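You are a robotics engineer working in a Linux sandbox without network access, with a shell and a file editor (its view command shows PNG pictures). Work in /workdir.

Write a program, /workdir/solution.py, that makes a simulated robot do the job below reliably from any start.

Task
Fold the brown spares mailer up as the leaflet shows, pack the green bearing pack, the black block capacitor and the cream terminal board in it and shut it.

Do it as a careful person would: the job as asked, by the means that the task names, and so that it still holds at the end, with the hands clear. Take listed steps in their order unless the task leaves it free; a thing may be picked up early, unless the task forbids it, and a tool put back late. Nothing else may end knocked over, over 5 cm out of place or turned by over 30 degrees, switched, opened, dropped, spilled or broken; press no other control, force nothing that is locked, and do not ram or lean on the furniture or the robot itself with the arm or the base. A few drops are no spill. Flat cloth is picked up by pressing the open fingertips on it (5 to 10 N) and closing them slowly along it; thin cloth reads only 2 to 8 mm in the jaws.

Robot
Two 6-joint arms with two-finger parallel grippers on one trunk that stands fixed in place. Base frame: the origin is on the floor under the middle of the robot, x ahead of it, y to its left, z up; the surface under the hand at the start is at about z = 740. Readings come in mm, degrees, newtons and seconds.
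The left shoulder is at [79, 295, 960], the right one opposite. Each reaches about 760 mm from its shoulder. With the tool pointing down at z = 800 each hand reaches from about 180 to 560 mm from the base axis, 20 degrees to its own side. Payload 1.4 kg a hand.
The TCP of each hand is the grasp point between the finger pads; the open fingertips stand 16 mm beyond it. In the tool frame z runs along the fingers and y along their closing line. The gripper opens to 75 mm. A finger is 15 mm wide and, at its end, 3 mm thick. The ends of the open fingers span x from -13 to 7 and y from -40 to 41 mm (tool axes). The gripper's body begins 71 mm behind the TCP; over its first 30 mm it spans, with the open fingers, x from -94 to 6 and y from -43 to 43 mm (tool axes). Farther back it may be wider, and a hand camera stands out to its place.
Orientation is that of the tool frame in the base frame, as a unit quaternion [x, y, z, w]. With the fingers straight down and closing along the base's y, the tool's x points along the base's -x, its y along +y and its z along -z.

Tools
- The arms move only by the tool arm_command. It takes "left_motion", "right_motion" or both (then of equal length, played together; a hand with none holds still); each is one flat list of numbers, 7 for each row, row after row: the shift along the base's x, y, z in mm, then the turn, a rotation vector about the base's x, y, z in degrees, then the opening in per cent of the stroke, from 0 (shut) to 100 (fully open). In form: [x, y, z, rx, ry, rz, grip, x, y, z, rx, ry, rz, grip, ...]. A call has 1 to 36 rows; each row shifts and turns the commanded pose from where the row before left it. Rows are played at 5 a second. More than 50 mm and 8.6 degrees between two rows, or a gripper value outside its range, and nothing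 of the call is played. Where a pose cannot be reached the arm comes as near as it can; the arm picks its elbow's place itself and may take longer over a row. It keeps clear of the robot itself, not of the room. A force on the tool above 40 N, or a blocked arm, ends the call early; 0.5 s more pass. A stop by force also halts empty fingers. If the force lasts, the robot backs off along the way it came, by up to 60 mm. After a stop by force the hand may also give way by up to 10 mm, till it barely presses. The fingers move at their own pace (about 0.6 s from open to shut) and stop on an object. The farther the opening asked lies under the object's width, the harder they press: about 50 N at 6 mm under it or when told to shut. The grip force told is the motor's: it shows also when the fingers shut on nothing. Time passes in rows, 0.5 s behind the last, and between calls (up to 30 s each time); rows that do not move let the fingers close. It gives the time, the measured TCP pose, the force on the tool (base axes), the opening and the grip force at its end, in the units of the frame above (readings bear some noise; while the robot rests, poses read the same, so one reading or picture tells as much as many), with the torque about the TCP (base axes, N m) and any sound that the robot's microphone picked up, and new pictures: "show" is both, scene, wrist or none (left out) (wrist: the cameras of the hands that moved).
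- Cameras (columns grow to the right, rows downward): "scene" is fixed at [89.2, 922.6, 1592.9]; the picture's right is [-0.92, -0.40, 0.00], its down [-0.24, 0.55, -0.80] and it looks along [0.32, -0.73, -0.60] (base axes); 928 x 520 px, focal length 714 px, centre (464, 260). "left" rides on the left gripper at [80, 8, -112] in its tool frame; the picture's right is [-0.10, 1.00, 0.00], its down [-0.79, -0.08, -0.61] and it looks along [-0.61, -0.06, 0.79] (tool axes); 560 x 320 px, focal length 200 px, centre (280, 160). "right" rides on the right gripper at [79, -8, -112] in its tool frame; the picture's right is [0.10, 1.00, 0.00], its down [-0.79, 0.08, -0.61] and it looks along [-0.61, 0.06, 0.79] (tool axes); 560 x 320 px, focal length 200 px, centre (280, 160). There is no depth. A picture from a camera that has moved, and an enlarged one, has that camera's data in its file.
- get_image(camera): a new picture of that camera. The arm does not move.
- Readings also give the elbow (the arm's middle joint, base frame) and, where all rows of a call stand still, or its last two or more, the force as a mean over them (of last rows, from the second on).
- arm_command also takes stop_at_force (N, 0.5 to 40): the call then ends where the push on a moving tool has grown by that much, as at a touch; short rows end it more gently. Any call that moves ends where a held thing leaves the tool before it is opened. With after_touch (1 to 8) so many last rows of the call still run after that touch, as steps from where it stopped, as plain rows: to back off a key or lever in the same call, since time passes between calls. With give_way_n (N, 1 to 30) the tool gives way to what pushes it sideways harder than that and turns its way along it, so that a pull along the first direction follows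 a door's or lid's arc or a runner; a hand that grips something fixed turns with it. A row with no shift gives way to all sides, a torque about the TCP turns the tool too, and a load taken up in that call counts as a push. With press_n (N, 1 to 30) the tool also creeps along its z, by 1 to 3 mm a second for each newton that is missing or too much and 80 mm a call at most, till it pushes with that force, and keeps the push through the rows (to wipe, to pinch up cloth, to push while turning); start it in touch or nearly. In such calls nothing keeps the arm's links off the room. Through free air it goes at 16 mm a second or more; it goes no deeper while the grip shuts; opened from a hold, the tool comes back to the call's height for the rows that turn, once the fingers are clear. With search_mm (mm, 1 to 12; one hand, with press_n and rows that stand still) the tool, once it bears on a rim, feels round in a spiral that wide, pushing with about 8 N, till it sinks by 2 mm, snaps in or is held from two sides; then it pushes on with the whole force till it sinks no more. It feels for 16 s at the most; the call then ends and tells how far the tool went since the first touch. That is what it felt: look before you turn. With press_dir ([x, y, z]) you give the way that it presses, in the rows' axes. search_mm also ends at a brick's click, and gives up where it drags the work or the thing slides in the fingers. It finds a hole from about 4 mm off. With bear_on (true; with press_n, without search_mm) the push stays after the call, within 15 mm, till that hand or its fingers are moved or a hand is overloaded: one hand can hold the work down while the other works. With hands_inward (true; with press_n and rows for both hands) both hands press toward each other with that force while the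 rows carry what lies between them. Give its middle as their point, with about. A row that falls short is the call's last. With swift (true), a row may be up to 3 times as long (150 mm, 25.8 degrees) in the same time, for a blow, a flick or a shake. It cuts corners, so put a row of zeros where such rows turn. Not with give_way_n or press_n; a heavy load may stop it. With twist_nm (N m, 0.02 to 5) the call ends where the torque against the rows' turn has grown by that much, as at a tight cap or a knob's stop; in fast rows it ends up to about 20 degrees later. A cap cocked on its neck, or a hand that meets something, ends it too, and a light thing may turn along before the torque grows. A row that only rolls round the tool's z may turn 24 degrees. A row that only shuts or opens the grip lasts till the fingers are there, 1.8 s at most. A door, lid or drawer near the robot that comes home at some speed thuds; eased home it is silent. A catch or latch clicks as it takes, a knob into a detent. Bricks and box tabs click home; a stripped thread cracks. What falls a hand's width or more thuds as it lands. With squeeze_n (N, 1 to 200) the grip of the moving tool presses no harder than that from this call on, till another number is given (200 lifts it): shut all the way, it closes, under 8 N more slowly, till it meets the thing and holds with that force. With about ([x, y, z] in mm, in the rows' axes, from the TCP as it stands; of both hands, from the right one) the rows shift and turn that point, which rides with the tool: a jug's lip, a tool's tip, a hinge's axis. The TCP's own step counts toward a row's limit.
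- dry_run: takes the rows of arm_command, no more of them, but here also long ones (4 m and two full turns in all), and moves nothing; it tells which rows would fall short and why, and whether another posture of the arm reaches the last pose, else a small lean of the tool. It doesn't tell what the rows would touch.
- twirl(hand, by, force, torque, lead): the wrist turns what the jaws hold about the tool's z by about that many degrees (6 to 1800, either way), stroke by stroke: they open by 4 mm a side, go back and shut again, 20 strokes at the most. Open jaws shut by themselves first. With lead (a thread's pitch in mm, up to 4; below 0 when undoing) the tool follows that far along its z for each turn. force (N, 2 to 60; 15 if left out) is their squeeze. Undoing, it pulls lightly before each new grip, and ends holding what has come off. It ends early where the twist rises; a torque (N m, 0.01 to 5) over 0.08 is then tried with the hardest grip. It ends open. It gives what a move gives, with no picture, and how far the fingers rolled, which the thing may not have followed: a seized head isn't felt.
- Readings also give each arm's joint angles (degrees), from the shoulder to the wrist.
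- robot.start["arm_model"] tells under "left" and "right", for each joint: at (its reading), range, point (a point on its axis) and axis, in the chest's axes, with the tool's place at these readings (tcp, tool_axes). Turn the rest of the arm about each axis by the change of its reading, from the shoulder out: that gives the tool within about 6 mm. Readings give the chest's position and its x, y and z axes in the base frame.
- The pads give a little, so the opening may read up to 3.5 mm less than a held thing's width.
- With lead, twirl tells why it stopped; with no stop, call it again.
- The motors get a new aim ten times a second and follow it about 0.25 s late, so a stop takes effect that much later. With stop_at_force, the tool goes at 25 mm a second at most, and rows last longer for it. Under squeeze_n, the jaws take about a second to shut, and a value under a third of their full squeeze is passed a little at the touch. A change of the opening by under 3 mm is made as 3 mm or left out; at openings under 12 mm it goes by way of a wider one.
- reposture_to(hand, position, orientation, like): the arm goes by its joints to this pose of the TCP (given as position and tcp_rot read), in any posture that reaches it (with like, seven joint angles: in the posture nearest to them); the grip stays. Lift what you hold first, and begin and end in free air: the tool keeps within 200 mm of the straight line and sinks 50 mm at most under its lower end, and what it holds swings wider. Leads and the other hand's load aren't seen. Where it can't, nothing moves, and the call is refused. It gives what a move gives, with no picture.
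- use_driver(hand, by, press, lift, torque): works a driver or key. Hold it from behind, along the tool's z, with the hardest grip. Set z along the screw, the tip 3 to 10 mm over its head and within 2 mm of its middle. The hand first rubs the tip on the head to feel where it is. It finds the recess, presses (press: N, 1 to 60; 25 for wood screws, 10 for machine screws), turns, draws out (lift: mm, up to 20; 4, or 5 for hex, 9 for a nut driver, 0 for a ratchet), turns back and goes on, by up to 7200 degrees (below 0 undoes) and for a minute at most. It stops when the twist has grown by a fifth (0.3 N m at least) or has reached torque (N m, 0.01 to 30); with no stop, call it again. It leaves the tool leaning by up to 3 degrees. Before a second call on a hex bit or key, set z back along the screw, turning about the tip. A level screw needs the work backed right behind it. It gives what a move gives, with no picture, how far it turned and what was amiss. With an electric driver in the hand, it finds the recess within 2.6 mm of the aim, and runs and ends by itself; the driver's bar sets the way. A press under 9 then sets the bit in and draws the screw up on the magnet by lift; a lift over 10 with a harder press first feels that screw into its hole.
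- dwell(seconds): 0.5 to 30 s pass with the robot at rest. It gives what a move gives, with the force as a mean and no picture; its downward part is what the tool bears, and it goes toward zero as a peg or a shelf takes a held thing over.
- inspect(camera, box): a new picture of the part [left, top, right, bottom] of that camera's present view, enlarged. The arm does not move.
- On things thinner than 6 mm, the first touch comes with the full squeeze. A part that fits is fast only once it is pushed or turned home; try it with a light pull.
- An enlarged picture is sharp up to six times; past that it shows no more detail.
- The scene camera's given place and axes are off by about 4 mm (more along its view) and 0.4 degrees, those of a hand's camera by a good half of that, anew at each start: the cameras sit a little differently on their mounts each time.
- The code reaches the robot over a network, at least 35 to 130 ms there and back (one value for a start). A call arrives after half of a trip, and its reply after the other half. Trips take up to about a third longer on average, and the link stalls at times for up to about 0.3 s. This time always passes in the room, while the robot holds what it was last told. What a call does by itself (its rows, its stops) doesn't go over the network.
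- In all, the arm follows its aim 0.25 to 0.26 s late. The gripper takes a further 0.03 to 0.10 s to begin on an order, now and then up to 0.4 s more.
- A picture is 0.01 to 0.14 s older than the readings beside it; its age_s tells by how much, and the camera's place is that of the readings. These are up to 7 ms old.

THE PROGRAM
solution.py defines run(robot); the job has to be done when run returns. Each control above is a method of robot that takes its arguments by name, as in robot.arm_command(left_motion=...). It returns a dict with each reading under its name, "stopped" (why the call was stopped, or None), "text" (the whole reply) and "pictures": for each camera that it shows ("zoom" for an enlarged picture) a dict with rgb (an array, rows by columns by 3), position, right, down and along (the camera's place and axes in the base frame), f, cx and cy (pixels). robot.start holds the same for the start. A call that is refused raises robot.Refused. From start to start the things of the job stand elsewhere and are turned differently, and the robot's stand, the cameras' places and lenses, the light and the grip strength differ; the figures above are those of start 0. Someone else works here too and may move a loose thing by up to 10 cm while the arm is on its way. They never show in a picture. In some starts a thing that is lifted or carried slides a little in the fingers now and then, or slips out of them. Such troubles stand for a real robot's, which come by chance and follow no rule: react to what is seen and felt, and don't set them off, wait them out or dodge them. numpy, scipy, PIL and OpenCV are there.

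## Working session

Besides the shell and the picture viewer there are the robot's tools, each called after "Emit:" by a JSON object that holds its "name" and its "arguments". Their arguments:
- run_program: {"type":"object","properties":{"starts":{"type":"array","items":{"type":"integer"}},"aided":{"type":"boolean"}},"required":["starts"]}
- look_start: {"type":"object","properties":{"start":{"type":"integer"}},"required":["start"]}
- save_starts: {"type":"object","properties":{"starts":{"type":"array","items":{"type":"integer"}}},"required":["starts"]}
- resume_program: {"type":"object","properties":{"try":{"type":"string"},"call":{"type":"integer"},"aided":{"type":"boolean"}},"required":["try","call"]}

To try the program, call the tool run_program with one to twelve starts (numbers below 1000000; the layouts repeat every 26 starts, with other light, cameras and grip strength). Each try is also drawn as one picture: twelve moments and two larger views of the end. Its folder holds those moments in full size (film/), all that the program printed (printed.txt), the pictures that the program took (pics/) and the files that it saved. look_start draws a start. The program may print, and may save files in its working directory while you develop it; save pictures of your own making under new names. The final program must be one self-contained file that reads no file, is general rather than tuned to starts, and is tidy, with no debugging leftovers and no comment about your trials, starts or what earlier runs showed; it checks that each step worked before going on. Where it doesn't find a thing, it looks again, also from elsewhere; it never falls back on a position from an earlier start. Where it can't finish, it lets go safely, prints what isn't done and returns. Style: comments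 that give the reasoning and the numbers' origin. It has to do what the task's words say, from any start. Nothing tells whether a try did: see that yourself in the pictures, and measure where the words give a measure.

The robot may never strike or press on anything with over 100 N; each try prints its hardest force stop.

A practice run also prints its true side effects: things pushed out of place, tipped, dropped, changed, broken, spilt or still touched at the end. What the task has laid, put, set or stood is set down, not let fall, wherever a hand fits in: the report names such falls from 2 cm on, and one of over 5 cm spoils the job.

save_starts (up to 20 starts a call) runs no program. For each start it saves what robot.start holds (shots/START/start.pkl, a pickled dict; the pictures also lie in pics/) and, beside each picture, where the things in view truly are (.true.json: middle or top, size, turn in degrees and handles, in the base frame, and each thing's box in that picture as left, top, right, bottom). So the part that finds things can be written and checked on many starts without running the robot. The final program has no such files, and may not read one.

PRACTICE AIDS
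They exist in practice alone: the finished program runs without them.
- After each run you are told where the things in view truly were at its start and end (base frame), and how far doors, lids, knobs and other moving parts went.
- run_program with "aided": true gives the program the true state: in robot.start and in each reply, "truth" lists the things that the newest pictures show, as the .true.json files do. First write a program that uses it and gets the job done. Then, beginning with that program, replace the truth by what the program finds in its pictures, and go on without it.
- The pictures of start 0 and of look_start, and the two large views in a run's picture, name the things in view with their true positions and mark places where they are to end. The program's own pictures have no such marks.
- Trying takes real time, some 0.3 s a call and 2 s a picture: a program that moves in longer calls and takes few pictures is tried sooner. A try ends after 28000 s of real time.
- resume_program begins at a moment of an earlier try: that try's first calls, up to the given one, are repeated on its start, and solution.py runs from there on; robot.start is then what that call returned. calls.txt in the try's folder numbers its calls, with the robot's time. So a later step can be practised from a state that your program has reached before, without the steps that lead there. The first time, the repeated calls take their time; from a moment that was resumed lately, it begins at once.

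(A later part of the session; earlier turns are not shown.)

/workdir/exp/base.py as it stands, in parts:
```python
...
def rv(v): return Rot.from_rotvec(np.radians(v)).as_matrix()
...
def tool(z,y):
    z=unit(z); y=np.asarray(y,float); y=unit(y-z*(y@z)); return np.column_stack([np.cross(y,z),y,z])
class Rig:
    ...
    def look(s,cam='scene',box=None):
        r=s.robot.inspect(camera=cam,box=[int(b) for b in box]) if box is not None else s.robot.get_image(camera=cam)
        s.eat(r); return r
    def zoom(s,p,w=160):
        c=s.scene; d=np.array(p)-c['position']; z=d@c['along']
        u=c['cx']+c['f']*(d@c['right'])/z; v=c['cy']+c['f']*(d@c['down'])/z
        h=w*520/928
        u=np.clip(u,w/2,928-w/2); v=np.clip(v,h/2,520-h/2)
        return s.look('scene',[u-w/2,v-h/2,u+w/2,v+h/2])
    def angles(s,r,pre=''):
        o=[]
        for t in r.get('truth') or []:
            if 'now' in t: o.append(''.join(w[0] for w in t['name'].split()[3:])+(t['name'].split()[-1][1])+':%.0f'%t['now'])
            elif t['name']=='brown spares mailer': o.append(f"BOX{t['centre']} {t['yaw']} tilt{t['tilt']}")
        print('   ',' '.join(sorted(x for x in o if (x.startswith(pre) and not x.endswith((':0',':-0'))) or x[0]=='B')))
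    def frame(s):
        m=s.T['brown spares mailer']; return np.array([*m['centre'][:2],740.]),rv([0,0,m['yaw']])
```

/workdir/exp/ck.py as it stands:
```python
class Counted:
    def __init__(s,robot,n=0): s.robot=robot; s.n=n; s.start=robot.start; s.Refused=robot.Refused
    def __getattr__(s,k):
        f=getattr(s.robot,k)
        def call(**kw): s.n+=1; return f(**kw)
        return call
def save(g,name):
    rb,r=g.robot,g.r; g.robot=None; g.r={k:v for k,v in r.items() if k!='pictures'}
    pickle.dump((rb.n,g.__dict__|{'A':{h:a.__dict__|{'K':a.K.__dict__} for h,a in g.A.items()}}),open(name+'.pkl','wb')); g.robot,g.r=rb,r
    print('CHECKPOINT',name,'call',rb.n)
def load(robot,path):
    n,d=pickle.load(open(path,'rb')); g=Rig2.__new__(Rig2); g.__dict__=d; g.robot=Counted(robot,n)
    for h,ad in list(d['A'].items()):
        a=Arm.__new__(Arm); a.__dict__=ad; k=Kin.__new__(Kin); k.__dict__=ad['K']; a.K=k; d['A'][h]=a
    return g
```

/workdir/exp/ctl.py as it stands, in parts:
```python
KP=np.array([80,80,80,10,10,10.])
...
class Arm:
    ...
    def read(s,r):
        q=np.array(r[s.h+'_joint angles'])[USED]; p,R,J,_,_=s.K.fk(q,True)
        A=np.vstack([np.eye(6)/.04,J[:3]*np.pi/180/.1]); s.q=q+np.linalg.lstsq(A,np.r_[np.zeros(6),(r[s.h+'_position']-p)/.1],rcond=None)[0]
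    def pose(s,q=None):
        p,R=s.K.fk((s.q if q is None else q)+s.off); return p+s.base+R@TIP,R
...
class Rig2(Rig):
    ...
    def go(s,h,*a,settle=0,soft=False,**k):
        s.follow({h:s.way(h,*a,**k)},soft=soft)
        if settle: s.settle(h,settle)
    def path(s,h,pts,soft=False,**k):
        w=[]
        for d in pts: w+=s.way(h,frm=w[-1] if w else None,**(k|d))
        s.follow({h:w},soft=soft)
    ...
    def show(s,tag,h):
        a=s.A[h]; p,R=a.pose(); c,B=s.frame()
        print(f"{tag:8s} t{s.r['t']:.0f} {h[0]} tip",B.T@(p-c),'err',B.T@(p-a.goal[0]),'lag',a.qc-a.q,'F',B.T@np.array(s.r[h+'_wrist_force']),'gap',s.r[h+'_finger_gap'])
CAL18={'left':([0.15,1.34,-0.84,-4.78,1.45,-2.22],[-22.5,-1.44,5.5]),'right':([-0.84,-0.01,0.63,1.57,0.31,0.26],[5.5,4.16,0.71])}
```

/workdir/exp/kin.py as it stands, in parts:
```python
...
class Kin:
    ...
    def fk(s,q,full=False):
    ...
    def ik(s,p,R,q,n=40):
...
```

Emit:
{"name": "run_program", "arguments": {"starts": [18], "aided": true}}

```text
start 18: the program ran to its end; ended at 22 s after 17 calls; force stops 0; side effects: none; picture: runs/014_start18/film.png
truly, at the start (base frame, mm): brown spares mailer middle [469.0, -72.0, 741.0], turned -87.0 degrees; green bearing pack middle [523.0, 262.0, 749.0], turned -70.0 degrees; brown spares mailer inside top [473.0, -72.0, 743.0], turned -87.0 degrees; black block capacitor middle [696.0, 104.0, 750.0], turned 13.0 degrees; cream terminal board middle [407.0, -386.0, 751.0], turned -152.0 degrees; brown spares mailer right front ear middle [391.0, -186.0, 741.0], turned to -0.0 degrees (shut 90.0, open 0.0); brown spares mailer front wall middle [384.0, -76.0, 741.0], turned to 0.0 degrees (shut 90.0, open 0.0); brown spares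 mailer right outer wall middle [475.0, -189.0, 741.0], turned to -0.0 degrees (shut 90.0, open 0.0); brown spares mailer left front ear middle [380.0, 33.0, 741.0], turned to -0.0 degrees (shut 90.0, open 0.0); brown spares mailer right wall top middle [477.0, -222.0, 741.0], turned to 0.0 degrees (shut 90.0, open 0.0); brown spares mailer right inner wall middle [478.0, -254.0, 741.0], turned to 0.0 degrees (shut 90.0, open 0.0); brown spares mailer left outer wall middle [463.0, 45.0, 741.0], turned to -0.0 degrees (shut 90.0, open 0.0); brown spares mailer right back ear middle [559.0, -178.0, 741.0], turned to 0.0 degrees (shut 90.0, open 0.0); brown spares mailer back wall middle [555.0, -68.0, 741.0], turned to -0.0 degrees (shut 90.0, open 0.0); brown spares mailer left wall top middle [462.0, 78.0, 741.0], turned to 0.0 degrees (shut 90.0, open 0.0); brown spares mailer left inner wall middle [460.0, 109.0, 741.0], turned to 0.0 degrees (shut 90.0, open 0.0)
truly, at the end (base frame, mm): brown spares mailer middle [465.0, -72.0, 742.0], turned -87.0 degrees; green bearing pack middle [523.0, 262.0, 749.0], turned -70.0 degrees; brown spares mailer inside top [469.0, -72.0, 743.0], turned -87.0 degrees; black block capacitor middle [696.0, 104.0, 750.0], turned 13.0 degrees; cream terminal board middle [407.0, -386.0, 751.0], turned -152.0 degrees; brown spares mailer front wall middle [380.0, -76.0, 742.0], turned to 0.2 degrees (shut 90.0, open 0.0); brown spares mailer left front ear middle [375.0, 33.0, 742.0], turned to 0.1 degrees (shut 90.0, open 0.0); brown spares mailer left outer wall middle [459.0, 45.0, 742.0], turned to 0.1 degrees (shut 90.0, open 0.0); brown spares mailer back wall middle [550.0, -68.0, 742.0], turned to -0.1 degrees (shut 90.0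, open 0.0); brown spares mailer right front ear middle [386.0, -186.0, 742.0], turned to 0.0 degrees (shut 90.0, open 0.0); brown spares mailer right outer wall middle [470.0, -190.0, 742.0], turned to 0.0 degrees (shut 90.0, open 0.0); brown spares mailer left wall top middle [458.0, 77.0, 742.0], turned to -0.0 degrees (shut 90.0, open 0.0); brown spares mailer left back ear middle [544.0, 41.0, 742.0], turned to 0.0 degrees (shut 90.0, open 0.0); brown spares mailer right wall top middle [472.0, -222.0, 742.0], turned to -0.0 degrees (shut 90.0, open 0.0); brown spares mailer right back ear middle [554.0, -178.0, 742.0], turned to 0.0 degrees (shut 90.0, open 0.0); brown spares mailer left inner wall middle [456.0, 109.0, 742.0], turned to -0.0 degrees (shut 90.0, open 0.0)
truly, parts that move: brown spares mailer right front ear turns from 90 (shut) to 0 (open) degrees: -0 at the start, -0 to -0 on the way, 0 at the end; brown spares mailer front wall turns from 90 (shut) to 0 (open) degrees: 0 at the start, 0 to 0.2 on the way, 0.2 at the end; brown spares mailer right outer wall turns from 90 (shut) to 0 (open) degrees: -0 at the start, -0 to 0.1 on the way, 0 at the end; brown spares mailer left front ear turns from 90 (shut) to 0 (open) degrees: -0 at the start, -0 to 0.1 on the way, 0.1 at the end; brown spares mailer right wall top turns from 90 (shut) to 0 (open) degrees: 0 at the start, 0 to 0 on the way, -0 at the end; brown spares mailer right inner wall turns from 90 (shut) to 0 (open) degrees: 0 at the start, 0 to 0 on the way, 0 at the end; brown spares mailer left outer wall turns from 90 (shut) to 0 (open) degrees: -0 at the start, -0 to 0.1 on the way, 0.1 at the end; brown spares mailer right back ear turns from 90 (shut) to 0 (open) degrees: 0 at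 the start, 0 to 0 on the way, 0 at the end
  IK fail left [493.3 -34.4 897.7] 3.4 [ 34.3  68.6  12.9  80.3  78.2 -20.1]
  IK fail left [501.1 -52.1 893.8] 18.4 [ 35.2  69.6  12.9  78.6  77.6 -21.1]
  IK fail left [508.9 -69.9 890. ] 29.5 [ 36.1  70.6  12.9  76.9  77.1 -22.1]
  IK fail left [508.9 -69.9 875. ] 25.0 [ 36.1  72.1  12.9  75.4  77.1 -22.1]
  IK fail left [508.9 -69.9 860. ] 20.9 [ 36.1  73.6  12.9  73.9  77.1 -22.1]
  IK fail left [508.9 -69.9 845. ] 17.2 [ 36.1  75.2  12.9  72.4  77.1 -22.1]
  IK fail left [508.9 -69.9 830. ] 13.9 [ 36.1  76.8  12.9  70.8  77.1 -22.2]
  IK fail left [508.9 -69.9 815. ] 34.0 [ 36.1  75.5  18.7  66.3  77.1 -22.2]
  IK fail left [508.9 -69.9 800. ] 39.2 [ 36.1  80.1  12.6  67.9  77.1 -22.2]
press    t11 l tip [-8.1 34.5  4.1] err [-8.1 -5.5  1.1] lag [-0.1  5.3  1.6  0.2  1.2 -0.7] F [ -7.1 -10.4  12.9] gap 74.9
p t 11.4     BOX[469.0, -72.0, 741.0] -87.0 tilt0
drag     t13 l tip [-0.  38.9 21.5] err [-0.  23.9 18.5] lag [1.5 3.8 1.1 6.2 0.5 0.4] F [-6.2 -2.6  7.2] gap 74.5
d t 13.3     BOX[469.0, -72.0, 741.0] -87.0 tilt0
drag     t15 l tip [-9.7 21.8  9.3] err [-9.7 31.8  6.3] lag [ 2.   1.5  3.   5.3 -2.1  1.4] F [ 4.4 11.4  5. ] gap 74.5
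d t 15.0     BOX[469.0, -72.0, 741.0] -87.0 tilt0
drag     t17 l tip [-6.8 -1.1  9.7] err [-6.9 31.9  6.7] lag [ 1.8  1.6  2.5  6.  -2.4  1. ] F [ 3.7 10.6  5. ] gap 74.5
d t 16.8     BOX[467.0, -72.0, 741.0] -87.0 tilt0
turn     t19 l tip [-13.6  -7.4   8.9] err [-13.7  25.6   5.9] lag [ 2.2  1.8  2.6  3.9 -2.   1.7] F [2.2 9.7 6.4] gap 74.5
d t 18.6     BOX[467.0, -72.0, 741.0] -87.0 tilt0
turn     t20 l tip [-6.  -5.4  8.3] err [-6.1 27.6  5.3] lag [ 1.   4.   1.6  6.7 -3.5 -0.7] F [-2.7  0.1  7.7] gap 74.5
d t 20.4     BOX[467.0, -72.0, 741.0] -87.0 tilt0
up t 22.1     BOX[465.0, -72.0, 742.0] -87.0 tilt0
CHECKPOINT drag call 16
```

```bash
cd /workdir; cat > tmp/reach.py <<'E'
import sys,pickle
exec(open('exp/base.py').read()); exec(open('exp/kin.py').read())
st=pickle.load(open('shots/18/start.pkl','rb'))
K=Kin(st,'right'); print(K.lim, K.pt, K.ax, K.q0, K.p0)
for roll in (0,90):
  for z in (742,800,880):
    o=[]
    for t in (-20,-10,0,10,20,30,40,50,60,70):
        ok=[]
        q=np.array([0,40,50,70,90,roll*1.]) 
        q=K.q0.copy()
        for r in range(140,860,20):
            R=tool([np.sin(np.radians(t)),0,-np.cos(np.radians(t))],[0,1,0])@rv([0,0,roll])
            p=np.array([60+r,-300,z])-R@[0,0,16]
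            q1,e=K.ik(p,R,q,80)
            if e>.5: q1,e=K.ik(p,R,K.q0,80)
            if e<.5: ok.append(r); q=q1
        o.append(f'{t}:{min(ok)}-{max(ok)}' if ok else f'{t}:-')
    print(roll,z,' '.join(o))
E
OMP_NUM_THREADS=1 timeout 300 python3 tmp/reach.py
```

```text
[[-148.  173.]
 [ -88.  118.]
 [   2.  175.]
 [ -88.   88.]
 [   2.  178.]
 [-118.  118.]] [[  60.  -300.   919.1]
 [  77.4 -290.1  960. ]
 [ 128.9 -260.8 1217.3]
 [ 347.7 -136.3 1232.2]
 [ 382.1 -116.8 1158.3]
 [ 347.7 -136.  1122.9]] [[ 0.   0.   1. ]
 [-0.5  0.9  0. ]
 [-0.5  0.9  0. ]
 [-0.5  0.9  0. ]
 [-0.9 -0.5 -0. ]
 [-0.   0.  -1. ]] [29.6 13.  87.4 79.6 89.4 29. ] [ 303.1 -135.3  992.1]
0 742 -20:140-400 -10:140-440 0:140-480 10:140-520 20:160-580 30:200-620 40:240-660 50:280-700 60:340-720 70:440-740
0 800 -20:140-380 -10:140-420 0:140-480 10:140-520 20:140-560 30:140-600 40:220-660 50:280-700 60:320-720 70:380-760
0 880 -20:140-320 -10:140-380 0:140-440 10:140-500 20:140-540 30:140-600 40:140-640 50:160-680 60:200-720 70:320-760
90 742 -20:140-420 -10:140-480 0:140-520 10:140-560 20:180-620 30:240-660 40:260-680 50:300-720 60:140-740 70:140-740
90 800 -20:140-400 -10:140-460 0:140-520 10:140-560 20:140-600 30:200-640 40:260-680 50:300-720 60:340-740 70:140-760
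90 880 -20:140-340 -10:140-420 0:140-480 10:140-540 20:140-580 30:140-640 40:140-680 50:140-720 60:140-740 70:140-760
```

```bash
cd /workdir
cat > exp/e8.py <<'E'
def run(robot):
    g=load(robot,'/workdir/runs/012_start18/hold.pkl')
    c,B=g.frame(); W=lambda x,y,z: c+B@[x,y,z]
    ex,ey,ez=B.T
    def L(tag):
        print(tag,'t',g.r['t'],end=' '); r=g.look('right'); g.angles(r); return g.T['front wall']['now']
    def arc(a,r): return W(X,-56.5-r*np.cos(np.radians(a)),r*np.sin(np.radians(a)))
    def rad(a): return ey*np.cos(np.radians(a))-ez*np.sin(np.radians(a))
    def sync():
        a=g.A['right']; J=a.K.fk(a.q,True)[2]
        tau=J[:3].T@np.array(g.r['right_wrist_force'])/1000+J[3:].T@np.array(g.r['right_torque'])
        print('     lag est',np.round(-np.degrees(tau/KP),2).tolist(),'true',np.round(a.qc-a.q,2).tolist())
    X=30
    for ty,tx,f,sp in ((.25,0,5,40),(.5,0,6,100),(.15,0,8,100)):
        RR=tool(-ez+ty*ey+tx*ex,-ey)
        if RR[:,0]@ex<0: RR=RR@rv([0,0,180])
        o=RR[:,1]*37.5*np.sign(RR[:,1]@ey)
        g.go('right',W(X,-130,60)+o,RR,100)
        g.go('right',W(X,-119,12)+o,speed=60); sync()
        g.go('right',W(X,-117,0)+o,F=-3*ez,speed=20); g.show('touch','right'); sync()
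        g.A['right'].fr*=0
        g.path('right',[dict(p=W(X,-114,0)+o,F=-7*ez),dict(p=W(X,-114,0)+o,F=f*ey-7*ez),dict(p=W(X,-114,0)+o,F=f*ey-3*ez)],speed=20); g.show('load','right'); sync()
        g.A['right'].fr=g.A['left'].fr.copy()
        g.path('right',[dict(p=arc(a,58)+o,F=f*rad(a)) for a in (15,30)],speed=sp,soft=True); g.show('lift','right')
        if L('30')>10: break
        g.go('right',W(X,-130,60)+o)
    else: return
    g.path('right',[dict(p=arc(a,r)+o,F=f*rad(a)) for a,r,f in ((40,56,3),(50,50,0),(60,45,0))],speed=25,soft=True); g.show('lift','right');L('60')
    g.go('right',W(X,-135,30)+o); L('rel')
    g.go('right',W(X,-135,30),g=0); g.go('right',W(X,-125,10))
    for A in (80,100,120,140):
        g.path('right',[dict(p=arc(a,42)) for a in range(20,A+1,10)],speed=60); g.show('push','right'); L('at %d'%A)
        g.path('right',[dict(p=arc(a,42)) for a in range(A-10,39,-10)]+[dict(p=W(X,-120,20))],speed=80); L('rel')
    g.r=g.robot.dwell(seconds=20); L('wait')
    g.zoom(W(0,0,30),300)
E
cat exp/base.py exp/kin.py exp/ctl.py exp/ck.py exp/e8.py > solution.py
```

```text
(no output)
```

Emit:
{"name": "resume_program", "arguments": {"try": "012_start18", "call": 3, "aided": true}}

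```text
start 18: the program ran to its end; ended at 46 s after 21 calls; force stops 0; side effects: sp box is still touched; picture: runs/015_start18/film.png
truly, at the start (base frame, mm): brown spares mailer middle [469.0, -72.0, 741.0], turned -87.0 degrees; green bearing pack middle [523.0, 262.0, 749.0], turned -70.0 degrees; brown spares mailer inside top [473.0, -72.0, 743.0], turned -87.0 degrees; black block capacitor middle [696.0, 104.0, 750.0], turned 13.0 degrees; cream terminal board middle [407.0, -386.0, 751.0], turned -152.0 degrees; brown spares mailer right front ear middle [391.0, -186.0, 741.0], turned to -0.0 degrees (shut 90.0, open 0.0); brown spares mailer front wall middle [384.0, -76.0, 741.0], turned to 0.0 degrees (shut 90.0, open 0.0); brown spares mailer right outer wall middle [475.0, -189.0, 741.0], turned to -0.0 degrees (shut 90.0, open 0.0); brown spares mailer left front ear middle [380.0, 33.0, 741.0], turned to -0.0 degrees (shut 90.0, open 0.0); brown spares mailer right wall top middle [477.0, -222.0, 741.0], turned to 0.0 degrees (shut 90.0, open 0.0); brown spares mailer right inner wall middle [478.0, -254.0, 741.0], turned to 0.0 degrees (shut 90.0, open 0.0); brown spares mailer left outer wall middle [463.0, 45.0, 741.0], turned to -0.0 degrees (shut 90.0, open 0.0); brown spares mailer right back ear middle [559.0, -178.0, 741.0], turned to 0.0 degrees (shut 90.0, open 0.0); brown spares mailer back wall middle [555.0, -68.0, 741.0], turned to -0.0 degrees (shut 90.0, open 0.0); brown spares mailer left wall top middle [462.0, 78.0, 741.0], turned to 0.0 degrees (shut 90.0, open 0.0); brown spares mailer left inner wall middle [460.0, 109.0, 741.0], turned to 0.0 degrees (shut 90.0, open 0.0)
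truly, at the end (base frame, mm): brown spares mailer middle [476.0, -75.0, 741.0], turned -83.0 degrees; green bearing pack middle [523.0, 262.0, 749.0], turned -70.0 degrees; brown spares mailer inside top [480.0, -74.0, 743.0], turned -83.0 degrees; black block capacitor middle [696.0, 104.0, 750.0], turned 13.0 degrees; cream terminal board middle [407.0, -386.0, 751.0], turned -152.0 degrees; brown spares mailer left outer wall middle [462.0, 42.0, 742.0], turned to 0.1 degrees (shut 90.0, open 0.0); brown spares mailer left back ear middle [547.0, 44.0, 742.0], turned to 0.1 degrees (shut 90.0, open 0.0); brown spares mailer left wall top middle [459.0, 74.0, 742.0], turned to -0.0 degrees (shut 90.0, open 0.0); brown spares mailer front wall middle [391.0, -84.0, 742.0], turned to 0.2 degrees (shut 90.0, open 0.0); brown spares mailer back wall middle [561.0, -65.0, 741.0], turned to 0.0 degrees (shut 90.0, open 0.0); brown spares mailer left inner wall middle [455.0, 106.0, 742.0], turned to -0.0 degrees (shut 90.0, open 0.0); brown spares mailer right front ear middle [405.0, -193.0, 742.0], turned to -0.0 degrees (shut 90.0, open 0.0); brown spares mailer left front ear middle [380.0, 25.0, 742.0], turned to 0.0 degrees (shut 90.0, open 0.0); brown spares mailer left lid wing middle [634.0, 42.0, 742.0], turned to 0.0 degrees (shut 90.0, open 0.0); brown spares mailer right outer wall middle [489.0, -192.0, 742.0], turned to 0.0 degrees (shut 90.0, open 0.0); brown spares mailer lid middle [644.0, -55.0, 742.0], turned to -0.0 degrees (shut 90.0, open 0.0)
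truly, parts that move: brown spares mailer right front ear turns from 90 (shut) to 0 (open) degrees: -0 at the start, -0 to -0 on the way, -0 at the end; brown spares mailer front wall turns from 90 (shut) to 0 (open) degrees: 0 at the start, 0 to 0.6 on the way, 0.2 at the end; brown spares mailer right outer wall turns from 90 (shut) to 0 (open) degrees: -0 at the start, -0 to -0 on the way, 0 at the end; brown spares mailer left front ear turns from 90 (shut) to 0 (open) degrees: -0 at the start, -0 to -0 on the way, 0 at the end; brown spares mailer right wall top turns from 90 (shut) to 0 (open) degrees: 0 at the start, 0 to 0 on the way, -0 at the end; brown spares mailer right inner wall turns from 90 (shut) to 0 (open) degrees: 0 at the start, 0 to 0 on the way, 0 at the end; brown spares mailer left outer wall turns from 90 (shut) to 0 (open) degrees: -0 at the start, -0 to 0.1 on the way, 0.1 at the end; brown spares mailer right back ear turns from 90 (shut) to 0 (open) degrees: 0 at the start, 0 to 0 on the way, -0 at the end
     lag est [-0.31, 0.74, 0.32, -0.43, -0.22, -0.25] true [-0.45, 0.96, 0.66, -1.01, -0.68, -0.55]
touch    t20 r tip [ 31.7 -86.3   9.4] err [ 1.7 -5.7  0.3] lag [-0.3  2.3  1.  -1.7 -1.1 -0.3] F [-0.1 -3.   9.1] gap 74.9
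     lag est [-0.38, 1.79, 0.46, -3.32, -0.19, -0.46] true [-0.29, 2.27, 1.05, -1.73, -1.1, -0.25]
load     t22 r tip [ 31.1 -78.5  11.4] err [1.1 0.1 2.3] lag [-0.4  0.6 -1.  -5.7  1.8 -0.9] F [ 4.5 -8.6  3.3] gap 74.9
     lag est [-0.05, -0.61, -2.46, -13.43, 0.45, -1.97] true [-0.44, 0.64, -0.97, -5.7, 1.78, -0.86]
lift     t23 r tip [ 20.2 -46.7  47.3] err [-9.8 24.6  9.2] lag [-0.2 -1.2 -0.3  0.3  0.5 -0.5] F [ 0.3 -1.1 -2.9] gap 74.9
30 t 23.4     BOX[470.0, -72.0, 741.0] -87.0 tilt0 fwa:1
     lag est [-0.19, 0.56, 0.48, 1.07, -0.47, 0.09] true [-0.21, 0.79, 0.89, -1.13, -0.55, -0.55]
touch    t30 r tip [ 33.5 -89.6  17.9] err [ 3.5 -5.2  1.2] lag [-0.4  2.5  1.  -1.7 -0.4 -0.3] F [ 0.5 -2.5 10.1] gap 74.9
     lag est [-0.22, 1.96, 0.67, -1.21, -1.64, 0.36] true [-0.35, 2.49, 1.05, -1.71, -0.45, -0.33]
load     t32 r tip [ 30.5 -80.5  20.9] err [1.6 0.9 4.2] lag [-0.6  1.  -1.4 -5.1  1.2 -0.9] F [ 2.6 -7.   3.6] gap 74.9
     lag est [-0.27, -0.16, -1.65, -8.52, -0.28, -1.15] true [-0.61, 0.95, -1.38, -5.1, 1.24, -0.92]
lift     t34 r tip [ 16.  -50.2  61.6] err [-11.6  25.4  15.8] lag [-0.1 -0.7 -0.2  1.1  0.5 -0.6] F [-0.7  0.  -2.5] gap 74.9
30 t 33.5     BOX[471.0, -73.0, 741.0] -86.0 tilt0
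     lag est [-0.4, 0.75, 0.49, 0.37, 0.17, -0.31] true [-0.26, 0.87, 0.67, -0.66, -0.46, -0.46]
touch    t40 r tip [ 27.4 -85.3   6.2] err [-0.1 -3.   0.7] lag [-0.4  2.1 -0.4 -1.4  0.1  0.5] F [ 3.3 -6.5  6.9] gap 74.9
     lag est [-0.1, 0.68, -1.2, -10.06, -0.74, -0.94] true [-0.45, 2.05, -0.37, -1.44, 0.07, 0.51]
load     t43 r tip [ 27.7 -76.    8.1] err [0.2 3.3 2.5] lag [-0.8  0.1 -1.6 -9.1  3.3 -1.5] F [  5.1 -11.4   3.1] gap 74.9
     lag est [-0.19, -1.01, -3.2, -17.3, 1.67, -2.73] true [-0.82, 0.13, -1.63, -9.08, 3.34, -1.49]
lift     t44 r tip [  9.9 -34.2  49.5] err [-11.3  44.   15. ] lag [-0.3 -0.9 -0.  -0.4  0.6 -0.7] F [-1.   0.9 -2.7] gap 74.9
30 t 44.2     BOX[476.0, -75.0, 741.0] -83.0 tilt0
```

```bash
cd /workdir; cat > exp/e7.py <<'E'
def run(robot):
    g=Rig2(Counted(robot),CAL18)
    c,B=g.frame(); W=lambda x,y,z: c+B@[x,y,z]
    ex,ey,ez=B.T; h='right'
    def L(tag):
        print(tag,'t',g.r['t'],end=' '); r=g.look(h); g.angles(r)
    RL=tool(-ez,-ex)
    g.go(h,W(0,-30,100),RL,100)
    g.go(h,W(0,-30,15),speed=80); g.go(h,W(0,-30,3),F=(0,0,-5),speed=30); g.show('press',h); L('p')
    for k in range(4):
        g.go(h,d=-15*ey,F=-5*ez-3*ey,speed=40); g.show('drag',h); L('d')
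    R0=g.A[h].goal[1]
    g.go(h,R=rv([0,0,15])@R0,F=(0,0,-5)); g.show('turn',h); L('d')
    g.go(h,R=R0,F=(0,0,-5)); g.show('turn',h); L('d')
    g.go(h,d=60*ez); L('up')
    save(g,'drag')
    g.zoom(W(0,-80,0),300)
E
cat exp/base.py exp/kin.py exp/ctl.py exp/ck.py exp/e7.py > solution.py
```

```text
(no output)
```

Emit:
{"name": "run_program", "arguments": {"starts": [18], "aided": true}}

```text
start 18: the program ran to its end; ended at 18 s after 19 calls; force stops 0; side effects: none; picture: runs/016_start18/film.png
truly, at the start (base frame, mm): brown spares mailer middle [469.0, -72.0, 741.0], turned -87.0 degrees; green bearing pack middle [523.0, 262.0, 749.0], turned -70.0 degrees; brown spares mailer inside top [473.0, -72.0, 743.0], turned -87.0 degrees; black block capacitor middle [696.0, 104.0, 750.0], turned 13.0 degrees; cream terminal board middle [407.0, -386.0, 751.0], turned -152.0 degrees; brown spares mailer right front ear middle [391.0, -186.0, 741.0], turned to -0.0 degrees (shut 90.0, open 0.0); brown spares mailer front wall middle [384.0, -76.0, 741.0], turned to 0.0 degrees (shut 90.0, open 0.0); brown spares mailer right outer wall middle [475.0, -189.0, 741.0], turned to -0.0 degrees (shut 90.0, open 0.0); brown spares mailer left front ear middle [380.0, 33.0, 741.0], turned to -0.0 degrees (shut 90.0, open 0.0); brown spares mailer right wall top middle [477.0, -222.0, 741.0], turned to 0.0 degrees (shut 90.0, open 0.0); brown spares mailer right inner wall middle [478.0, -254.0, 741.0], turned to 0.0 degrees (shut 90.0, open 0.0); brown spares mailer left outer wall middle [463.0, 45.0, 741.0], turned to -0.0 degrees (shut 90.0, open 0.0); brown spares mailer right back ear middle [559.0, -178.0, 741.0], turned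 to 0.0 degrees (shut 90.0, open 0.0); brown spares mailer back wall middle [555.0, -68.0, 741.0], turned to -0.0 degrees (shut 90.0, open 0.0); brown spares mailer left wall top middle [462.0, 78.0, 741.0], turned to 0.0 degrees (shut 90.0, open 0.0); brown spares mailer left inner wall middle [460.0, 109.0, 741.0], turned to 0.0 degrees (shut 90.0, open 0.0)
truly, at the end (base frame, mm): brown spares mailer middle [461.0, -73.0, 742.0], turned -87.0 degrees; green bearing pack middle [523.0, 262.0, 749.0], turned -70.0 degrees; brown spares mailer inside top [465.0, -73.0, 743.0], turned -87.0 degrees; black block capacitor middle [696.0, 104.0, 750.0], turned 13.0 degrees; cream terminal board middle [407.0, -386.0, 751.0], turned -152.0 degrees; brown spares mailer front wall middle [376.0, -77.0, 742.0], turned to 0.0 degrees (shut 90.0, open 0.0); brown spares mailer left front ear middle [372.0, 33.0, 742.0], turned to 0.1 degrees (shut 90.0, open 0.0); brown spares mailer right front ear middle [382.0, -187.0, 742.0], turned to 0.1 degrees (shut 90.0, open 0.0); brown spares mailer left outer wall middle [456.0, 44.0, 742.0], turned to 0.0 degrees (shut 90.0, open 0.0); brown spares mailer right outer wall middle [466.0, -191.0, 742.0], turned to 0.0 degrees (shut 90.0, open 0.0); brown spares mailer back wall middle [547.0, -69.0, 742.0], turned to -0.0 degrees (shut 90.0, open 0.0); brown spares mailer left wall top middle [454.0, 77.0, 742.0], turned to -0.0 degrees (shut 90.0, open 0.0); brown spares mailer right wall top middle [468.0, -223.0, 742.0], turned to -0.0 degrees (shut 90.0, open 0.0); brown spares mailer left back ear middle [540.0, 40.0, 742.0], turned to 0.0 degrees (shut 90.0, open 0.0); brown spares mailer left inner wall middle [453.0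, 108.0, 742.0], turned to -0.0 degrees (shut 90.0, open 0.0); brown spares mailer right back ear middle [550.0, -179.0, 742.0], turned to 0.0 degrees (shut 90.0, open 0.0)
truly, parts that move: brown spares mailer right front ear turns from 90 (shut) to 0 (open) degrees: -0 at the start, -0 to 0.1 on the way, 0.1 at the end; brown spares mailer front wall turns from 90 (shut) to 0 (open) degrees: 0 at the start, 0 to 0.1 on the way, 0 at the end; brown spares mailer right outer wall turns from 90 (shut) to 0 (open) degrees: -0 at the start, -0 to -0 on the way, 0 at the end; brown spares mailer left front ear turns from 90 (shut) to 0 (open) degrees: -0 at the start, -0 to 0.1 on the way, 0.1 at the end; brown spares mailer right wall top turns from 90 (shut) to 0 (open) degrees: 0 at the start, 0 to 0 on the way, -0 at the end; brown spares mailer right inner wall turns from 90 (shut) to 0 (open) degrees: 0 at the start, 0 to 0 on the way, -0 at the end; brown spares mailer left outer wall turns from 90 (shut) to 0 (open) degrees: -0 at the start, -0 to 0.1 on the way, 0 at the end; brown spares mailer right back ear turns from 90 (shut) to 0 (open) degrees: 0 at the start, 0 to 0 on the way, 0 at the end
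press    t7 r tip [  0.7 -29.9   2.5] err [ 0.7  0.1 -0.5] lag [-0.3  2.4  1.7 -2.3  1.2  0.7] F [-0.2 -0.2  8.6] gap 74.9
p t 6.6     BOX[469.0, -72.0, 741.0] -87.0 tilt0
drag     t8 r tip [ -1.7 -38.2   4.4] err [-1.7  6.8  1.4] lag [ 0.7  0.5  2.3  3.  -0.6  0.4] F [-2.7 10.6  2.2] gap 74.9
d t 7.9     BOX[469.0, -72.0, 741.0] -87.0 tilt0
drag     t9 r tip [ -1.9 -52.5   4.3] err [-2.   4.5  1.3] lag [ 0.7  0.3  2.5  2.4 -1.8  0.9] F [-2.  10.1  2.5] gap 74.9
d t 9.3     BOX[466.0, -72.0, 742.0] -87.0 tilt0
drag     t11 r tip [ -2.6 -63.7   4.4] err [-2.   5.2  1.4] lag [ 0.7  0.1  2.8  2.1 -1.8  1.1] F [-1.9  9.4  3.4] gap 74.9
d t 10.7     BOX[463.0, -73.0, 742.0] -87.0 tilt0
drag     t12 r tip [ -1.4 -75.8   4.5] err [-2.3  6.1  1.5] lag [ 0.7  0.2  2.7  2.3 -2.   1.2] F [-2.3  9.6  3.4] gap 74.9
d t 12.0     BOX[461.0, -73.0, 742.0] -88.0 tilt0
turn     t14 r tip [ -3.5 -79.3   3.8] err [-2.9  2.6  0.8] lag [ 0.3  2.3  0.4 -0.4 -0.2 -1.8] F [ 3.1 -5.   5.3] gap 74.9
d t 13.8     BOX[461.0, -73.0, 742.0] -87.0 tilt0
turn     t16 r tip [  0.8 -85.1   4.2] err [ 1.4 -3.2  1.2] lag [-0.4  0.1  0.9 -2.4  1.4  1.6] F [-2.7  4.3  3. ] gap 74.9
d t 15.6     BOX[461.0, -73.0, 742.0] -87.0 tilt0
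up t 17.4     BOX[461.0, -73.0, 742.0] -87.0 tilt0
CHECKPOINT drag call 18
```

```bash
cd /workdir; cat > exp/e7.py <<'E'
def run(robot):
    g=Rig2(Counted(robot),CAL18)
    c,B=g.frame(); W=lambda x,y,z: c+B@[x,y,z]
    ex,ey,ez=B.T; h='right'
    def L(tag):
        print(tag,'t',g.r['t'],end=' '); r=g.look(h); g.angles(r)
    RL=tool(-ez,-ex)
    g.go(h,W(0,-10,100),RL,100)
    g.go(h,W(0,-10,15),speed=80); g.go(h,W(0,-10,1),F=(0,0,-10),speed=30); g.show('press',h); L('p')
    for k in range(2):
        g.go(h,d=-15*ey,F=-12*ez-5*ey,speed=40); g.show('drag',h); L('d')
    for k in range(2):
        g.go(h,d=-15*ey,F=-18*ez-9*ey,speed=40); g.show('drag',h); L('d')
    R0=g.A[h].goal[1]
    g.go(h,R=rv([0,0,15])@R0,F=(0,0,-10)); g.show('turn',h); L('d')
    g.go(h,R=R0,F=(0,0,-10)); g.show('turn',h); L('d')
    g.go(h,d=60*ez); L('up')
    save(g,'drag')
    g.zoom(W(0,-80,0),300)
E
cat exp/base.py exp/kin.py exp/ctl.py exp/ck.py exp/e7.py > solution.py
```

```text
(no output)
```

Emit:
{"name": "run_program", "arguments": {"starts": [18], "aided": true}}

```text
start 18: the program ran to its end; ended at 19 s after 19 calls; force stops 0; side effects: none; picture: runs/017_start18/film.png
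truly, at the start (base frame, mm): brown spares mailer middle [469.0, -72.0, 741.0], turned -87.0 degrees; green bearing pack middle [523.0, 262.0, 749.0], turned -70.0 degrees; brown spares mailer inside top [473.0, -72.0, 743.0], turned -87.0 degrees; black block capacitor middle [696.0, 104.0, 750.0], turned 13.0 degrees; cream terminal board middle [407.0, -386.0, 751.0], turned -152.0 degrees; brown spares mailer right front ear middle [391.0, -186.0, 741.0], turned to -0.0 degrees (shut 90.0, open 0.0); brown spares mailer front wall middle [384.0, -76.0, 741.0], turned to 0.0 degrees (shut 90.0, open 0.0); brown spares mailer right outer wall middle [475.0, -189.0, 741.0], turned to -0.0 degrees (shut 90.0, open 0.0); brown spares mailer left front ear middle [380.0, 33.0, 741.0], turned to -0.0 degrees (shut 90.0, open 0.0); brown spares mailer right wall top middle [477.0, -222.0, 741.0], turned to 0.0 degrees (shut 90.0, open 0.0); brown spares mailer right inner wall middle [478.0, -254.0, 741.0], turned to 0.0 degrees (shut 90.0, open 0.0); brown spares mailer left outer wall middle [463.0, 45.0, 741.0], turned to -0.0 degrees (shut 90.0, open 0.0); brown spares mailer right back ear middle [559.0, -178.0, 741.0], turned to 0.0 degrees (shut 90.0, open 0.0); brown spares mailer back wall middle [555.0, -68.0, 741.0], turned to -0.0 degrees (shut 90.0, open 0.0); brown spares mailer left wall top middle [462.0, 78.0, 741.0], turned to 0.0 degrees (shut 90.0, open 0.0); brown spares mailer left inner wall middle [460.0, 109.0, 741.0], turned to 0.0 degrees (shut 90.0, open 0.0)
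truly, at the end (base frame, mm): brown spares mailer middle [465.0, -72.0, 742.0], turned -87.0 degrees; green bearing pack middle [523.0, 262.0, 749.0], turned -70.0 degrees; brown spares mailer inside top [469.0, -72.0, 743.0], turned -87.0 degrees; black block capacitor middle [696.0, 104.0, 750.0], turned 13.0 degrees; cream terminal board middle [407.0, -386.0, 751.0], turned -152.0 degrees; brown spares mailer front wall middle [380.0, -77.0, 742.0], turned to 0.0 degrees (shut 90.0, open 0.0); brown spares mailer right front ear middle [387.0, -186.0, 742.0], turned to 0.0 degrees (shut 90.0, open 0.0); brown spares mailer left front ear middle [375.0, 33.0, 742.0], turned to 0.0 degrees (shut 90.0, open 0.0); brown spares mailer right outer wall middle [471.0, -190.0, 742.0], turned to 0.1 degrees (shut 90.0, open 0.0); brown spares mailer left outer wall middle [459.0, 45.0, 742.0], turned to 0.0 degrees (shut 90.0, open 0.0); brown spares mailer back wall middle [551.0, -68.0, 742.0], turned to -0.0 degrees (shut 90.0, open 0.0); brown spares mailer right wall top middle [473.0, -222.0, 742.0], turned to -0.0 degrees (shut 90.0, open 0.0); brown spares mailer left wall top middle [457.0, 77.0, 742.0], turned to -0.0 degrees (shut 90.0, open 0.0); brown spares mailer right back ear middle [555.0, -178.0, 742.0], turned to 0.0 degrees (shut 90.0, open 0.0); brown spares mailer left back ear middle [543.0, 42.0, 742.0], turned to 0.1 degrees (shut 90.0, open 0.0); brown spares mailer right inner wall middle [475.0, -254.0, 742.0], turned to -0.0 degrees (shut 90.0, open 0.0)
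truly, parts that move: brown spares mailer right front ear turns from 90 (shut) to 0 (open) degrees: -0 at the start, -0 to -0 on the way, 0 at the end; brown spares mailer front wall turns from 90 (shut) to 0 (open) degrees: 0 at the start, 0 to 0.2 on the way, 0 at the end; brown spares mailer right outer wall turns from 90 (shut) to 0 (open) degrees: -0 at the start, -0 to 0.1 on the way, 0.1 at the end; brown spares mailer left front ear turns from 90 (shut) to 0 (open) degrees: -0 at the start, -0 to -0 on the way, 0 at the end; brown spares mailer right wall top turns from 90 (shut) to 0 (open) degrees: 0 at the start, 0 to 0 on the way, -0 at the end; brown spares mailer right inner wall turns from 90 (shut) to 0 (open) degrees: 0 at the start, 0 to 0 on the way, -0 at the end; brown spares mailer left outer wall turns from 90 (shut) to 0 (open) degrees: -0 at the start, -0 to 0.1 on the way, 0 at the end; brown spares mailer right back ear turns from 90 (shut) to 0 (open) degrees: 0 at the start, 0 to 0 on the way, 0 at the end
press    t7 r tip [  0.  -11.1   1.4] err [ 0.  -1.1  0.4] lag [-0.3  4.3  2.1 -3.5  0.5  0.7] F [-1.5  3.1 14.3] gap 74.9
p t 7.0     BOX[469.0, -72.0, 741.0] -87.0 tilt0
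drag     t8 r tip [ -2.7 -15.6   2.6] err [-2.7  9.4  1.6] lag [ 0.8  3.4  3.   5.3 -1.1  1. ] F [-0.2  5.4  8.6] gap 74.9
d t 8.5     BOX[469.0, -72.0, 741.0] -87.0 tilt0
drag     t10 r tip [ -2.9 -21.8   2.7] err [-2.9 17.2  1.7] lag [ 1.   2.9  4.   5.8 -3.   1.6] F [-1.4 11.2  9. ] gap 74.9
d t 9.9     BOX[468.0, -72.0, 741.0] -87.0 tilt0
drag     t12 r tip [ -2.4 -34.6   0.5] err [-2.5 18.4 -0.5] lag [ 1.6  5.1  5.1 10.7 -4.6  1.7] F [-1.9 14.7 14.1] gap 74.9
d t 11.7     BOX[467.0, -72.0, 741.0] -87.0 tilt0
drag     t13 r tip [ -2.  -49.9   0.6] err [-2.2 16.1 -0.4] lag [ 1.6  4.8  5.3  9.9 -4.4  2.1] F [-2.2 12.3 13.7] gap 74.9
d t 13.0     BOX[465.0, -72.0, 741.0] -87.0 tilt0
turn     t15 r tip [ -3.3 -49.7   2.7] err [-3.5 16.3  1.7] lag [ 0.9  3.8  1.5  0.3 -0.7 -2.1] F [ 2.9 -2.9 10.4] gap 74.9
d t 15.4     BOX[465.0, -72.0, 741.0] -87.0 tilt0
turn     t17 r tip [ -1.5 -44.6   3.6] err [-1.7 21.4  2.6] lag [-0.1  2.1  1.7  1.  -1.3  2.3] F [-2.9  7.8  7.2] gap 74.9
d t 17.2     BOX[465.0, -72.0, 741.0] -87.0 tilt0
up t 19.1     BOX[465.0, -72.0, 742.0] -87.0 tilt0
CHECKPOINT drag call 18
```

```bash
cd /workdir
cat > exp/e8.py <<'E'
def run(robot):
    g=load(robot,'/workdir/runs/012_start18/hold.pkl')
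    c,B=g.frame(); W=lambda x,y,z: c+B@[x,y,z]
    ex,ey,ez=B.T
    def L(tag):
        r=g.look('right'); print('     wall',g.T['front wall']['now']); return g.T['front wall']['now']
    X=25
    for ty,gr,f in ((.2,0,4),(.25,100,4)):
        RR=tool(-ez+ty*ey,-ey)
        if RR[:,0]@ex<0: RR=RR@rv([0,0,180])
        o=RR[:,1]*gr*.375*np.sign(RR[:,1]@ey)
        g.go('right',W(X,-130,60)+o,RR,gr)
        g.go('right',W(X,-119,12)+o,speed=60)
        g.go('right',W(X,-117,0)+o,F=-2*ez,speed=20); g.show('touch','right')
        g.A['right'].fr*=0
        g.path('right',[dict(p=W(X,-114,0)+o,F=-5*ez),dict(p=W(X,-114,0)+o,F=f*ey-5*ez),dict(p=W(X,-114,0)+o,F=f*ey-2*ez)],speed=20); g.show('load','right')
        for z in (3,6,9,12,15,19,24):
            g.go('right',W(X,-114,z)+o,F=f*ey); g.show('z%d'%z,'right'); L('')
            if (B.T@(g.A['right'].pose()[0]-c-o))[1]>-105: break
        g.A['right'].fr=g.A['left'].fr.copy()
        g.go('right',W(X,-130,60)+o)
E
cat exp/base.py exp/kin.py exp/ctl.py exp/ck.py exp/e8.py > solution.py
```

```text
(no output)
```

Emit:
{"name": "resume_program", "arguments": {"try": "012_start18", "call": 3, "aided": true}}

```text
start 18: the program ran to its end; ended at 46 s after 36 calls; force stops 0; side effects: sp box is still touched; picture: runs/018_start18/film.png
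truly, at the start (base frame, mm): brown spares mailer middle [469.0, -72.0, 741.0], turned -87.0 degrees; green bearing pack middle [523.0, 262.0, 749.0], turned -70.0 degrees; brown spares mailer inside top [473.0, -72.0, 743.0], turned -87.0 degrees; black block capacitor middle [696.0, 104.0, 750.0], turned 13.0 degrees; cream terminal board middle [407.0, -386.0, 751.0], turned -152.0 degrees; brown spares mailer right front ear middle [391.0, -186.0, 741.0], turned to -0.0 degrees (shut 90.0, open 0.0); brown spares mailer front wall middle [384.0, -76.0, 741.0], turned to 0.0 degrees (shut 90.0, open 0.0); brown spares mailer right outer wall middle [475.0, -189.0, 741.0], turned to -0.0 degrees (shut 90.0, open 0.0); brown spares mailer left front ear middle [380.0, 33.0, 741.0], turned to -0.0 degrees (shut 90.0, open 0.0); brown spares mailer right wall top middle [477.0, -222.0, 741.0], turned to 0.0 degrees (shut 90.0, open 0.0); brown spares mailer right inner wall middle [478.0, -254.0, 741.0], turned to 0.0 degrees (shut 90.0, open 0.0); brown spares mailer left outer wall middle [463.0, 45.0, 741.0], turned to -0.0 degrees (shut 90.0, open 0.0); brown spares mailer right back ear middle [559.0, -178.0, 741.0], turned to 0.0 degrees (shut 90.0, open 0.0); brown spares mailer back wall middle [555.0, -68.0, 741.0], turned to -0.0 degrees (shut 90.0, open 0.0); brown spares mailer left wall top middle [462.0, 78.0, 741.0], turned to 0.0 degrees (shut 90.0, open 0.0); brown spares mailer left inner wall middle [460.0, 109.0, 741.0], turned to 0.0 degrees (shut 90.0, open 0.0)
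truly, at the end (base frame, mm): brown spares mailer middle [470.0, -73.0, 741.0], turned -87.0 degrees; green bearing pack middle [523.0, 262.0, 749.0], turned -70.0 degrees; brown spares mailer inside top [474.0, -72.0, 743.0], turned -87.0 degrees; black block capacitor middle [696.0, 104.0, 750.0], turned 13.0 degrees; cream terminal board middle [407.0, -386.0, 751.0], turned -152.0 degrees; brown spares mailer left outer wall middle [463.0, 45.0, 741.0], turned to 0.0 degrees (shut 90.0, open 0.0); brown spares mailer left back ear middle [548.0, 42.0, 742.0], turned to 0.0 degrees (shut 90.0, open 0.0); brown spares mailer left wall top middle [462.0, 77.0, 742.0], turned to -0.0 degrees (shut 90.0, open 0.0); brown spares mailer front wall middle [385.0, -77.0, 742.0], turned to 0.8 degrees (shut 90.0, open 0.0); brown spares mailer back wall middle [556.0, -68.0, 741.0], turned to 0.0 degrees (shut 90.0, open 0.0); brown spares mailer left inner wall middle [460.0, 109.0, 742.0], turned to -0.0 degrees (shut 90.0, open 0.0); brown spares mailer left front ear middle [380.0, 32.0, 742.0], turned to 0.0 degrees (shut 90.0, open 0.0); brown spares mailer right front ear middle [392.0, -187.0, 742.0], turned to -0.0 degrees (shut 90.0, open 0.0); brown spares mailer left lid wing middle [635.0, 35.0, 742.0], turned to 0.0 degrees (shut 90.0, open 0.0); brown spares mailer right outer wall middle [477.0, -190.0, 742.0], turned to -0.0 degrees (shut 90.0, open 0.0); brown spares mailer lid middle [639.0, -63.0, 742.0], turned to -0.0 degrees (shut 90.0, open 0.0)
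truly, parts that move: brown spares mailer right front ear turns from 90 (shut) to 0 (open) degrees: -0 at the start, -0 to -0 on the way, -0 at the end; brown spares mailer front wall turns from 90 (shut) to 0 (open) degrees: 0 at the start, 0 to 3.7 on the way, 0.8 at the end; brown spares mailer right outer wall turns from 90 (shut) to 0 (open) degrees: -0 at the start, -0 to -0 on the way, -0 at the end; brown spares mailer left front ear turns from 90 (shut) to 0 (open) degrees: -0 at the start, -0 to -0 on the way, 0 at the end; brown spares mailer right wall top turns from 90 (shut) to 0 (open) degrees: 0 at the start, 0 to 0 on the way, -0 at the end; brown spares mailer right inner wall turns from 90 (shut) to 0 (open) degrees: 0 at the start, 0 to 0 on the way, 0 at the end; brown spares mailer left outer wall turns from 90 (shut) to 0 (open) degrees: -0 at the start, -0 to -0 on the way, 0 at the end; brown spares mailer right back ear turns from 90 (shut) to 0 (open) degrees: 0 at the start, 0 to 0 on the way, -0 at the end
touch    t20 r tip [  25.9 -119.     1.3] err [ 0.9 -2.   1.3] lag [-0.3  1.8 -0.3 -1.8  0.3 -0.7] F [ 2.5 -7.   7. ] gap 0.0
load     t22 r tip [  26.  -116.2    2.1] err [ 1.  -2.2  2.1] lag [-0.6  0.6 -1.1 -4.8  1.8 -1.1] F [ 3.1 -7.8  3. ] gap 0.0
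z3       t23 r tip [  26.  -115.9    2.7] err [ 1.  -1.9 -0.3] lag [-0.6 -0.3 -1.4 -4.3  2.4 -1.2] F [ 1.8 -6.6 -0.8] gap 0.0
     wall -0.0
z6       t24 r tip [  25.9 -115.6    2.9] err [ 0.9 -1.6 -3.1] lag [-0.6 -0.8 -1.4 -3.7  2.4 -1.2] F [ 1.3 -5.1 -1.2] gap 0.0
     wall 0.0
z9       t25 r tip [  26.  -115.4    3.1] err [ 1.  -1.4 -5.9] lag [-0.6 -1.3 -1.5 -3.2  2.4 -1.2] F [ 1.6 -5.4 -2.6] gap 0.0
     wall 0.1
z12      t26 r tip [  26.1 -115.6    3.5] err [ 1.1 -1.6 -8.5] lag [-0.6 -1.6 -1.6 -2.7  2.4 -1.2] F [ 1.  -3.  -4.3] gap 0.0
     wall 0.2
z15      t27 r tip [  26.  -115.6    4.1] err [  1.   -1.6 -10.9] lag [-0.6 -2.1 -1.6 -2.4  2.4 -1.2] F [-0.2 -3.3 -5.2] gap 0.0
     wall 0.7
z19      t28 r tip [ 20.6 -98.9  18.2] err [-4.3 16.1 -0.8] lag [-0.2 -1.1 -0.9 -0.5  0.9 -0.5] F [-0.7 -0.2 -3.3] gap 0.0
     wall 1.0
touch    t35 r tip [ 26.4 -84.4  10.1] err [ 1.4 -2.7  1. ] lag [-0.3  1.7 -0.1 -2.1  0.3 -0.4] F [ 1.4 -5.2  7.5] gap 74.5
load     t37 r tip [ 25.1 -78.5  12.1] err [0.1 0.1 3. ] lag [-0.5  0.6 -0.9 -4.6  1.4 -0.9] F [ 2.6 -6.8  3.1] gap 74.9
z3       t38 r tip [ 25.3 -78.1  12.4] err [0.3 0.5 0.3] lag [-0.5 -0.3 -1.3 -4.1  2.1 -1. ] F [ 1.6 -4.2 -0.6] gap 74.9
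     wall 1.0
z6       t39 r tip [ 25.3 -78.   12.7] err [ 0.3  0.6 -2.4] lag [-0.5 -0.7 -1.3 -3.6  2.  -1. ] F [ 1.6 -3.7 -1.9] gap 74.9
     wall 1.0
z9       t40 r tip [ 25.3 -77.9  12.9] err [ 0.4  0.7 -5.2] lag [-0.5 -1.2 -1.4 -3.1  2.  -1. ] F [ 1.1 -4.1 -2.8] gap 74.9
     wall 1.1
z12      t41 r tip [ 24.4 -77.8  13.1] err [ 0.4  0.8 -7.9] lag [-0.5 -1.6 -1.5 -2.6  2.  -1. ] F [ 1.1 -4.5 -3.9] gap 74.9
     wall 1.2
z15      t43 r tip [ 24.5 -77.8  13.5] err [  0.5   0.8 -10.6] lag [-0.5 -2.  -1.6 -2.1  2.  -1. ] F [ 0.1 -3.6 -5.3] gap 74.9
     wall 1.4
z19      t44 r tip [ 24.6 -77.7  16.1] err [  0.6   0.9 -12. ] lag [-0.5 -2.1 -1.7 -1.8  2.  -1. ] F [ 0.3 -1.9 -6.8] gap 74.9
     wall 3.7
z24      t45 r tip [ 19.  -60.1  33.9] err [-4.9 18.5  0.8] lag [-0.2 -1.1 -0.7 -0.3  0.8 -0.5] F [-1.3 -1.1 -3.8] gap 74.5
     wall 0.8
```

```bash
cd /workdir; cat > exp/e8.py <<'E'
def run(robot):
    g=load(robot,'/workdir/runs/012_start18/hold.pkl')
    c,B=g.frame(); W=lambda x,y,z: c+B@[x,y,z]
    ex,ey,ez=B.T
    def L(tag):
        r=g.look('right'); print('     wall',g.T['front wall']['now']); return g.T['front wall']['now']
    def arc(a,r): return W(X,-56.5-r*np.cos(np.radians(a)),r*np.sin(np.radians(a)))
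    def rad(a): return ey*np.cos(np.radians(a))-ez*np.sin(np.radians(a))
    X=25
    for ty,gr,f in ((.1,100,6),(.1,0,6)):
        RR=tool(-ez+ty*ey,-ey)
        if RR[:,0]@ex<0: RR=RR@rv([0,0,180])
        o=RR[:,1]*gr*.375*np.sign(RR[:,1]@ey)
        g.go('right',W(X,-130,60)+o,RR,gr)
        g.go('right',W(X,-119,12)+o,speed=60)
        g.go('right',W(X,-117,0)+o,F=-2*ez,speed=20); g.show('touch','right')
        g.A['right'].fr*=0
        g.path('right',[dict(p=W(X,-114,0)+o,F=-5*ez),dict(p=W(X,-114,0)+o,F=f*ey-5*ez),dict(p=W(X,-114,0)+o,F=f*ey-2*ez)],speed=20); g.show('load','right')
        for a,up in ((2,2),(4,4),(7,5),(10,5),(14,5),(18,5),(24,5),(30,5)):
            g.go('right',arc(a,58)+2*ez+o,F=f*rad(a)+up*ez); g.show('a%d'%a,'right'); L('')
            if (B.T@(g.A['right'].pose()[0]-c-o))[1]>-100: break
        g.A['right'].fr=g.A['left'].fr.copy()
        g.go('right',W(X,-130,60)+o)
E
cat exp/base.py exp/kin.py exp/ctl.py exp/ck.py exp/e8.py > solution.py
```

```text
(no output)
```

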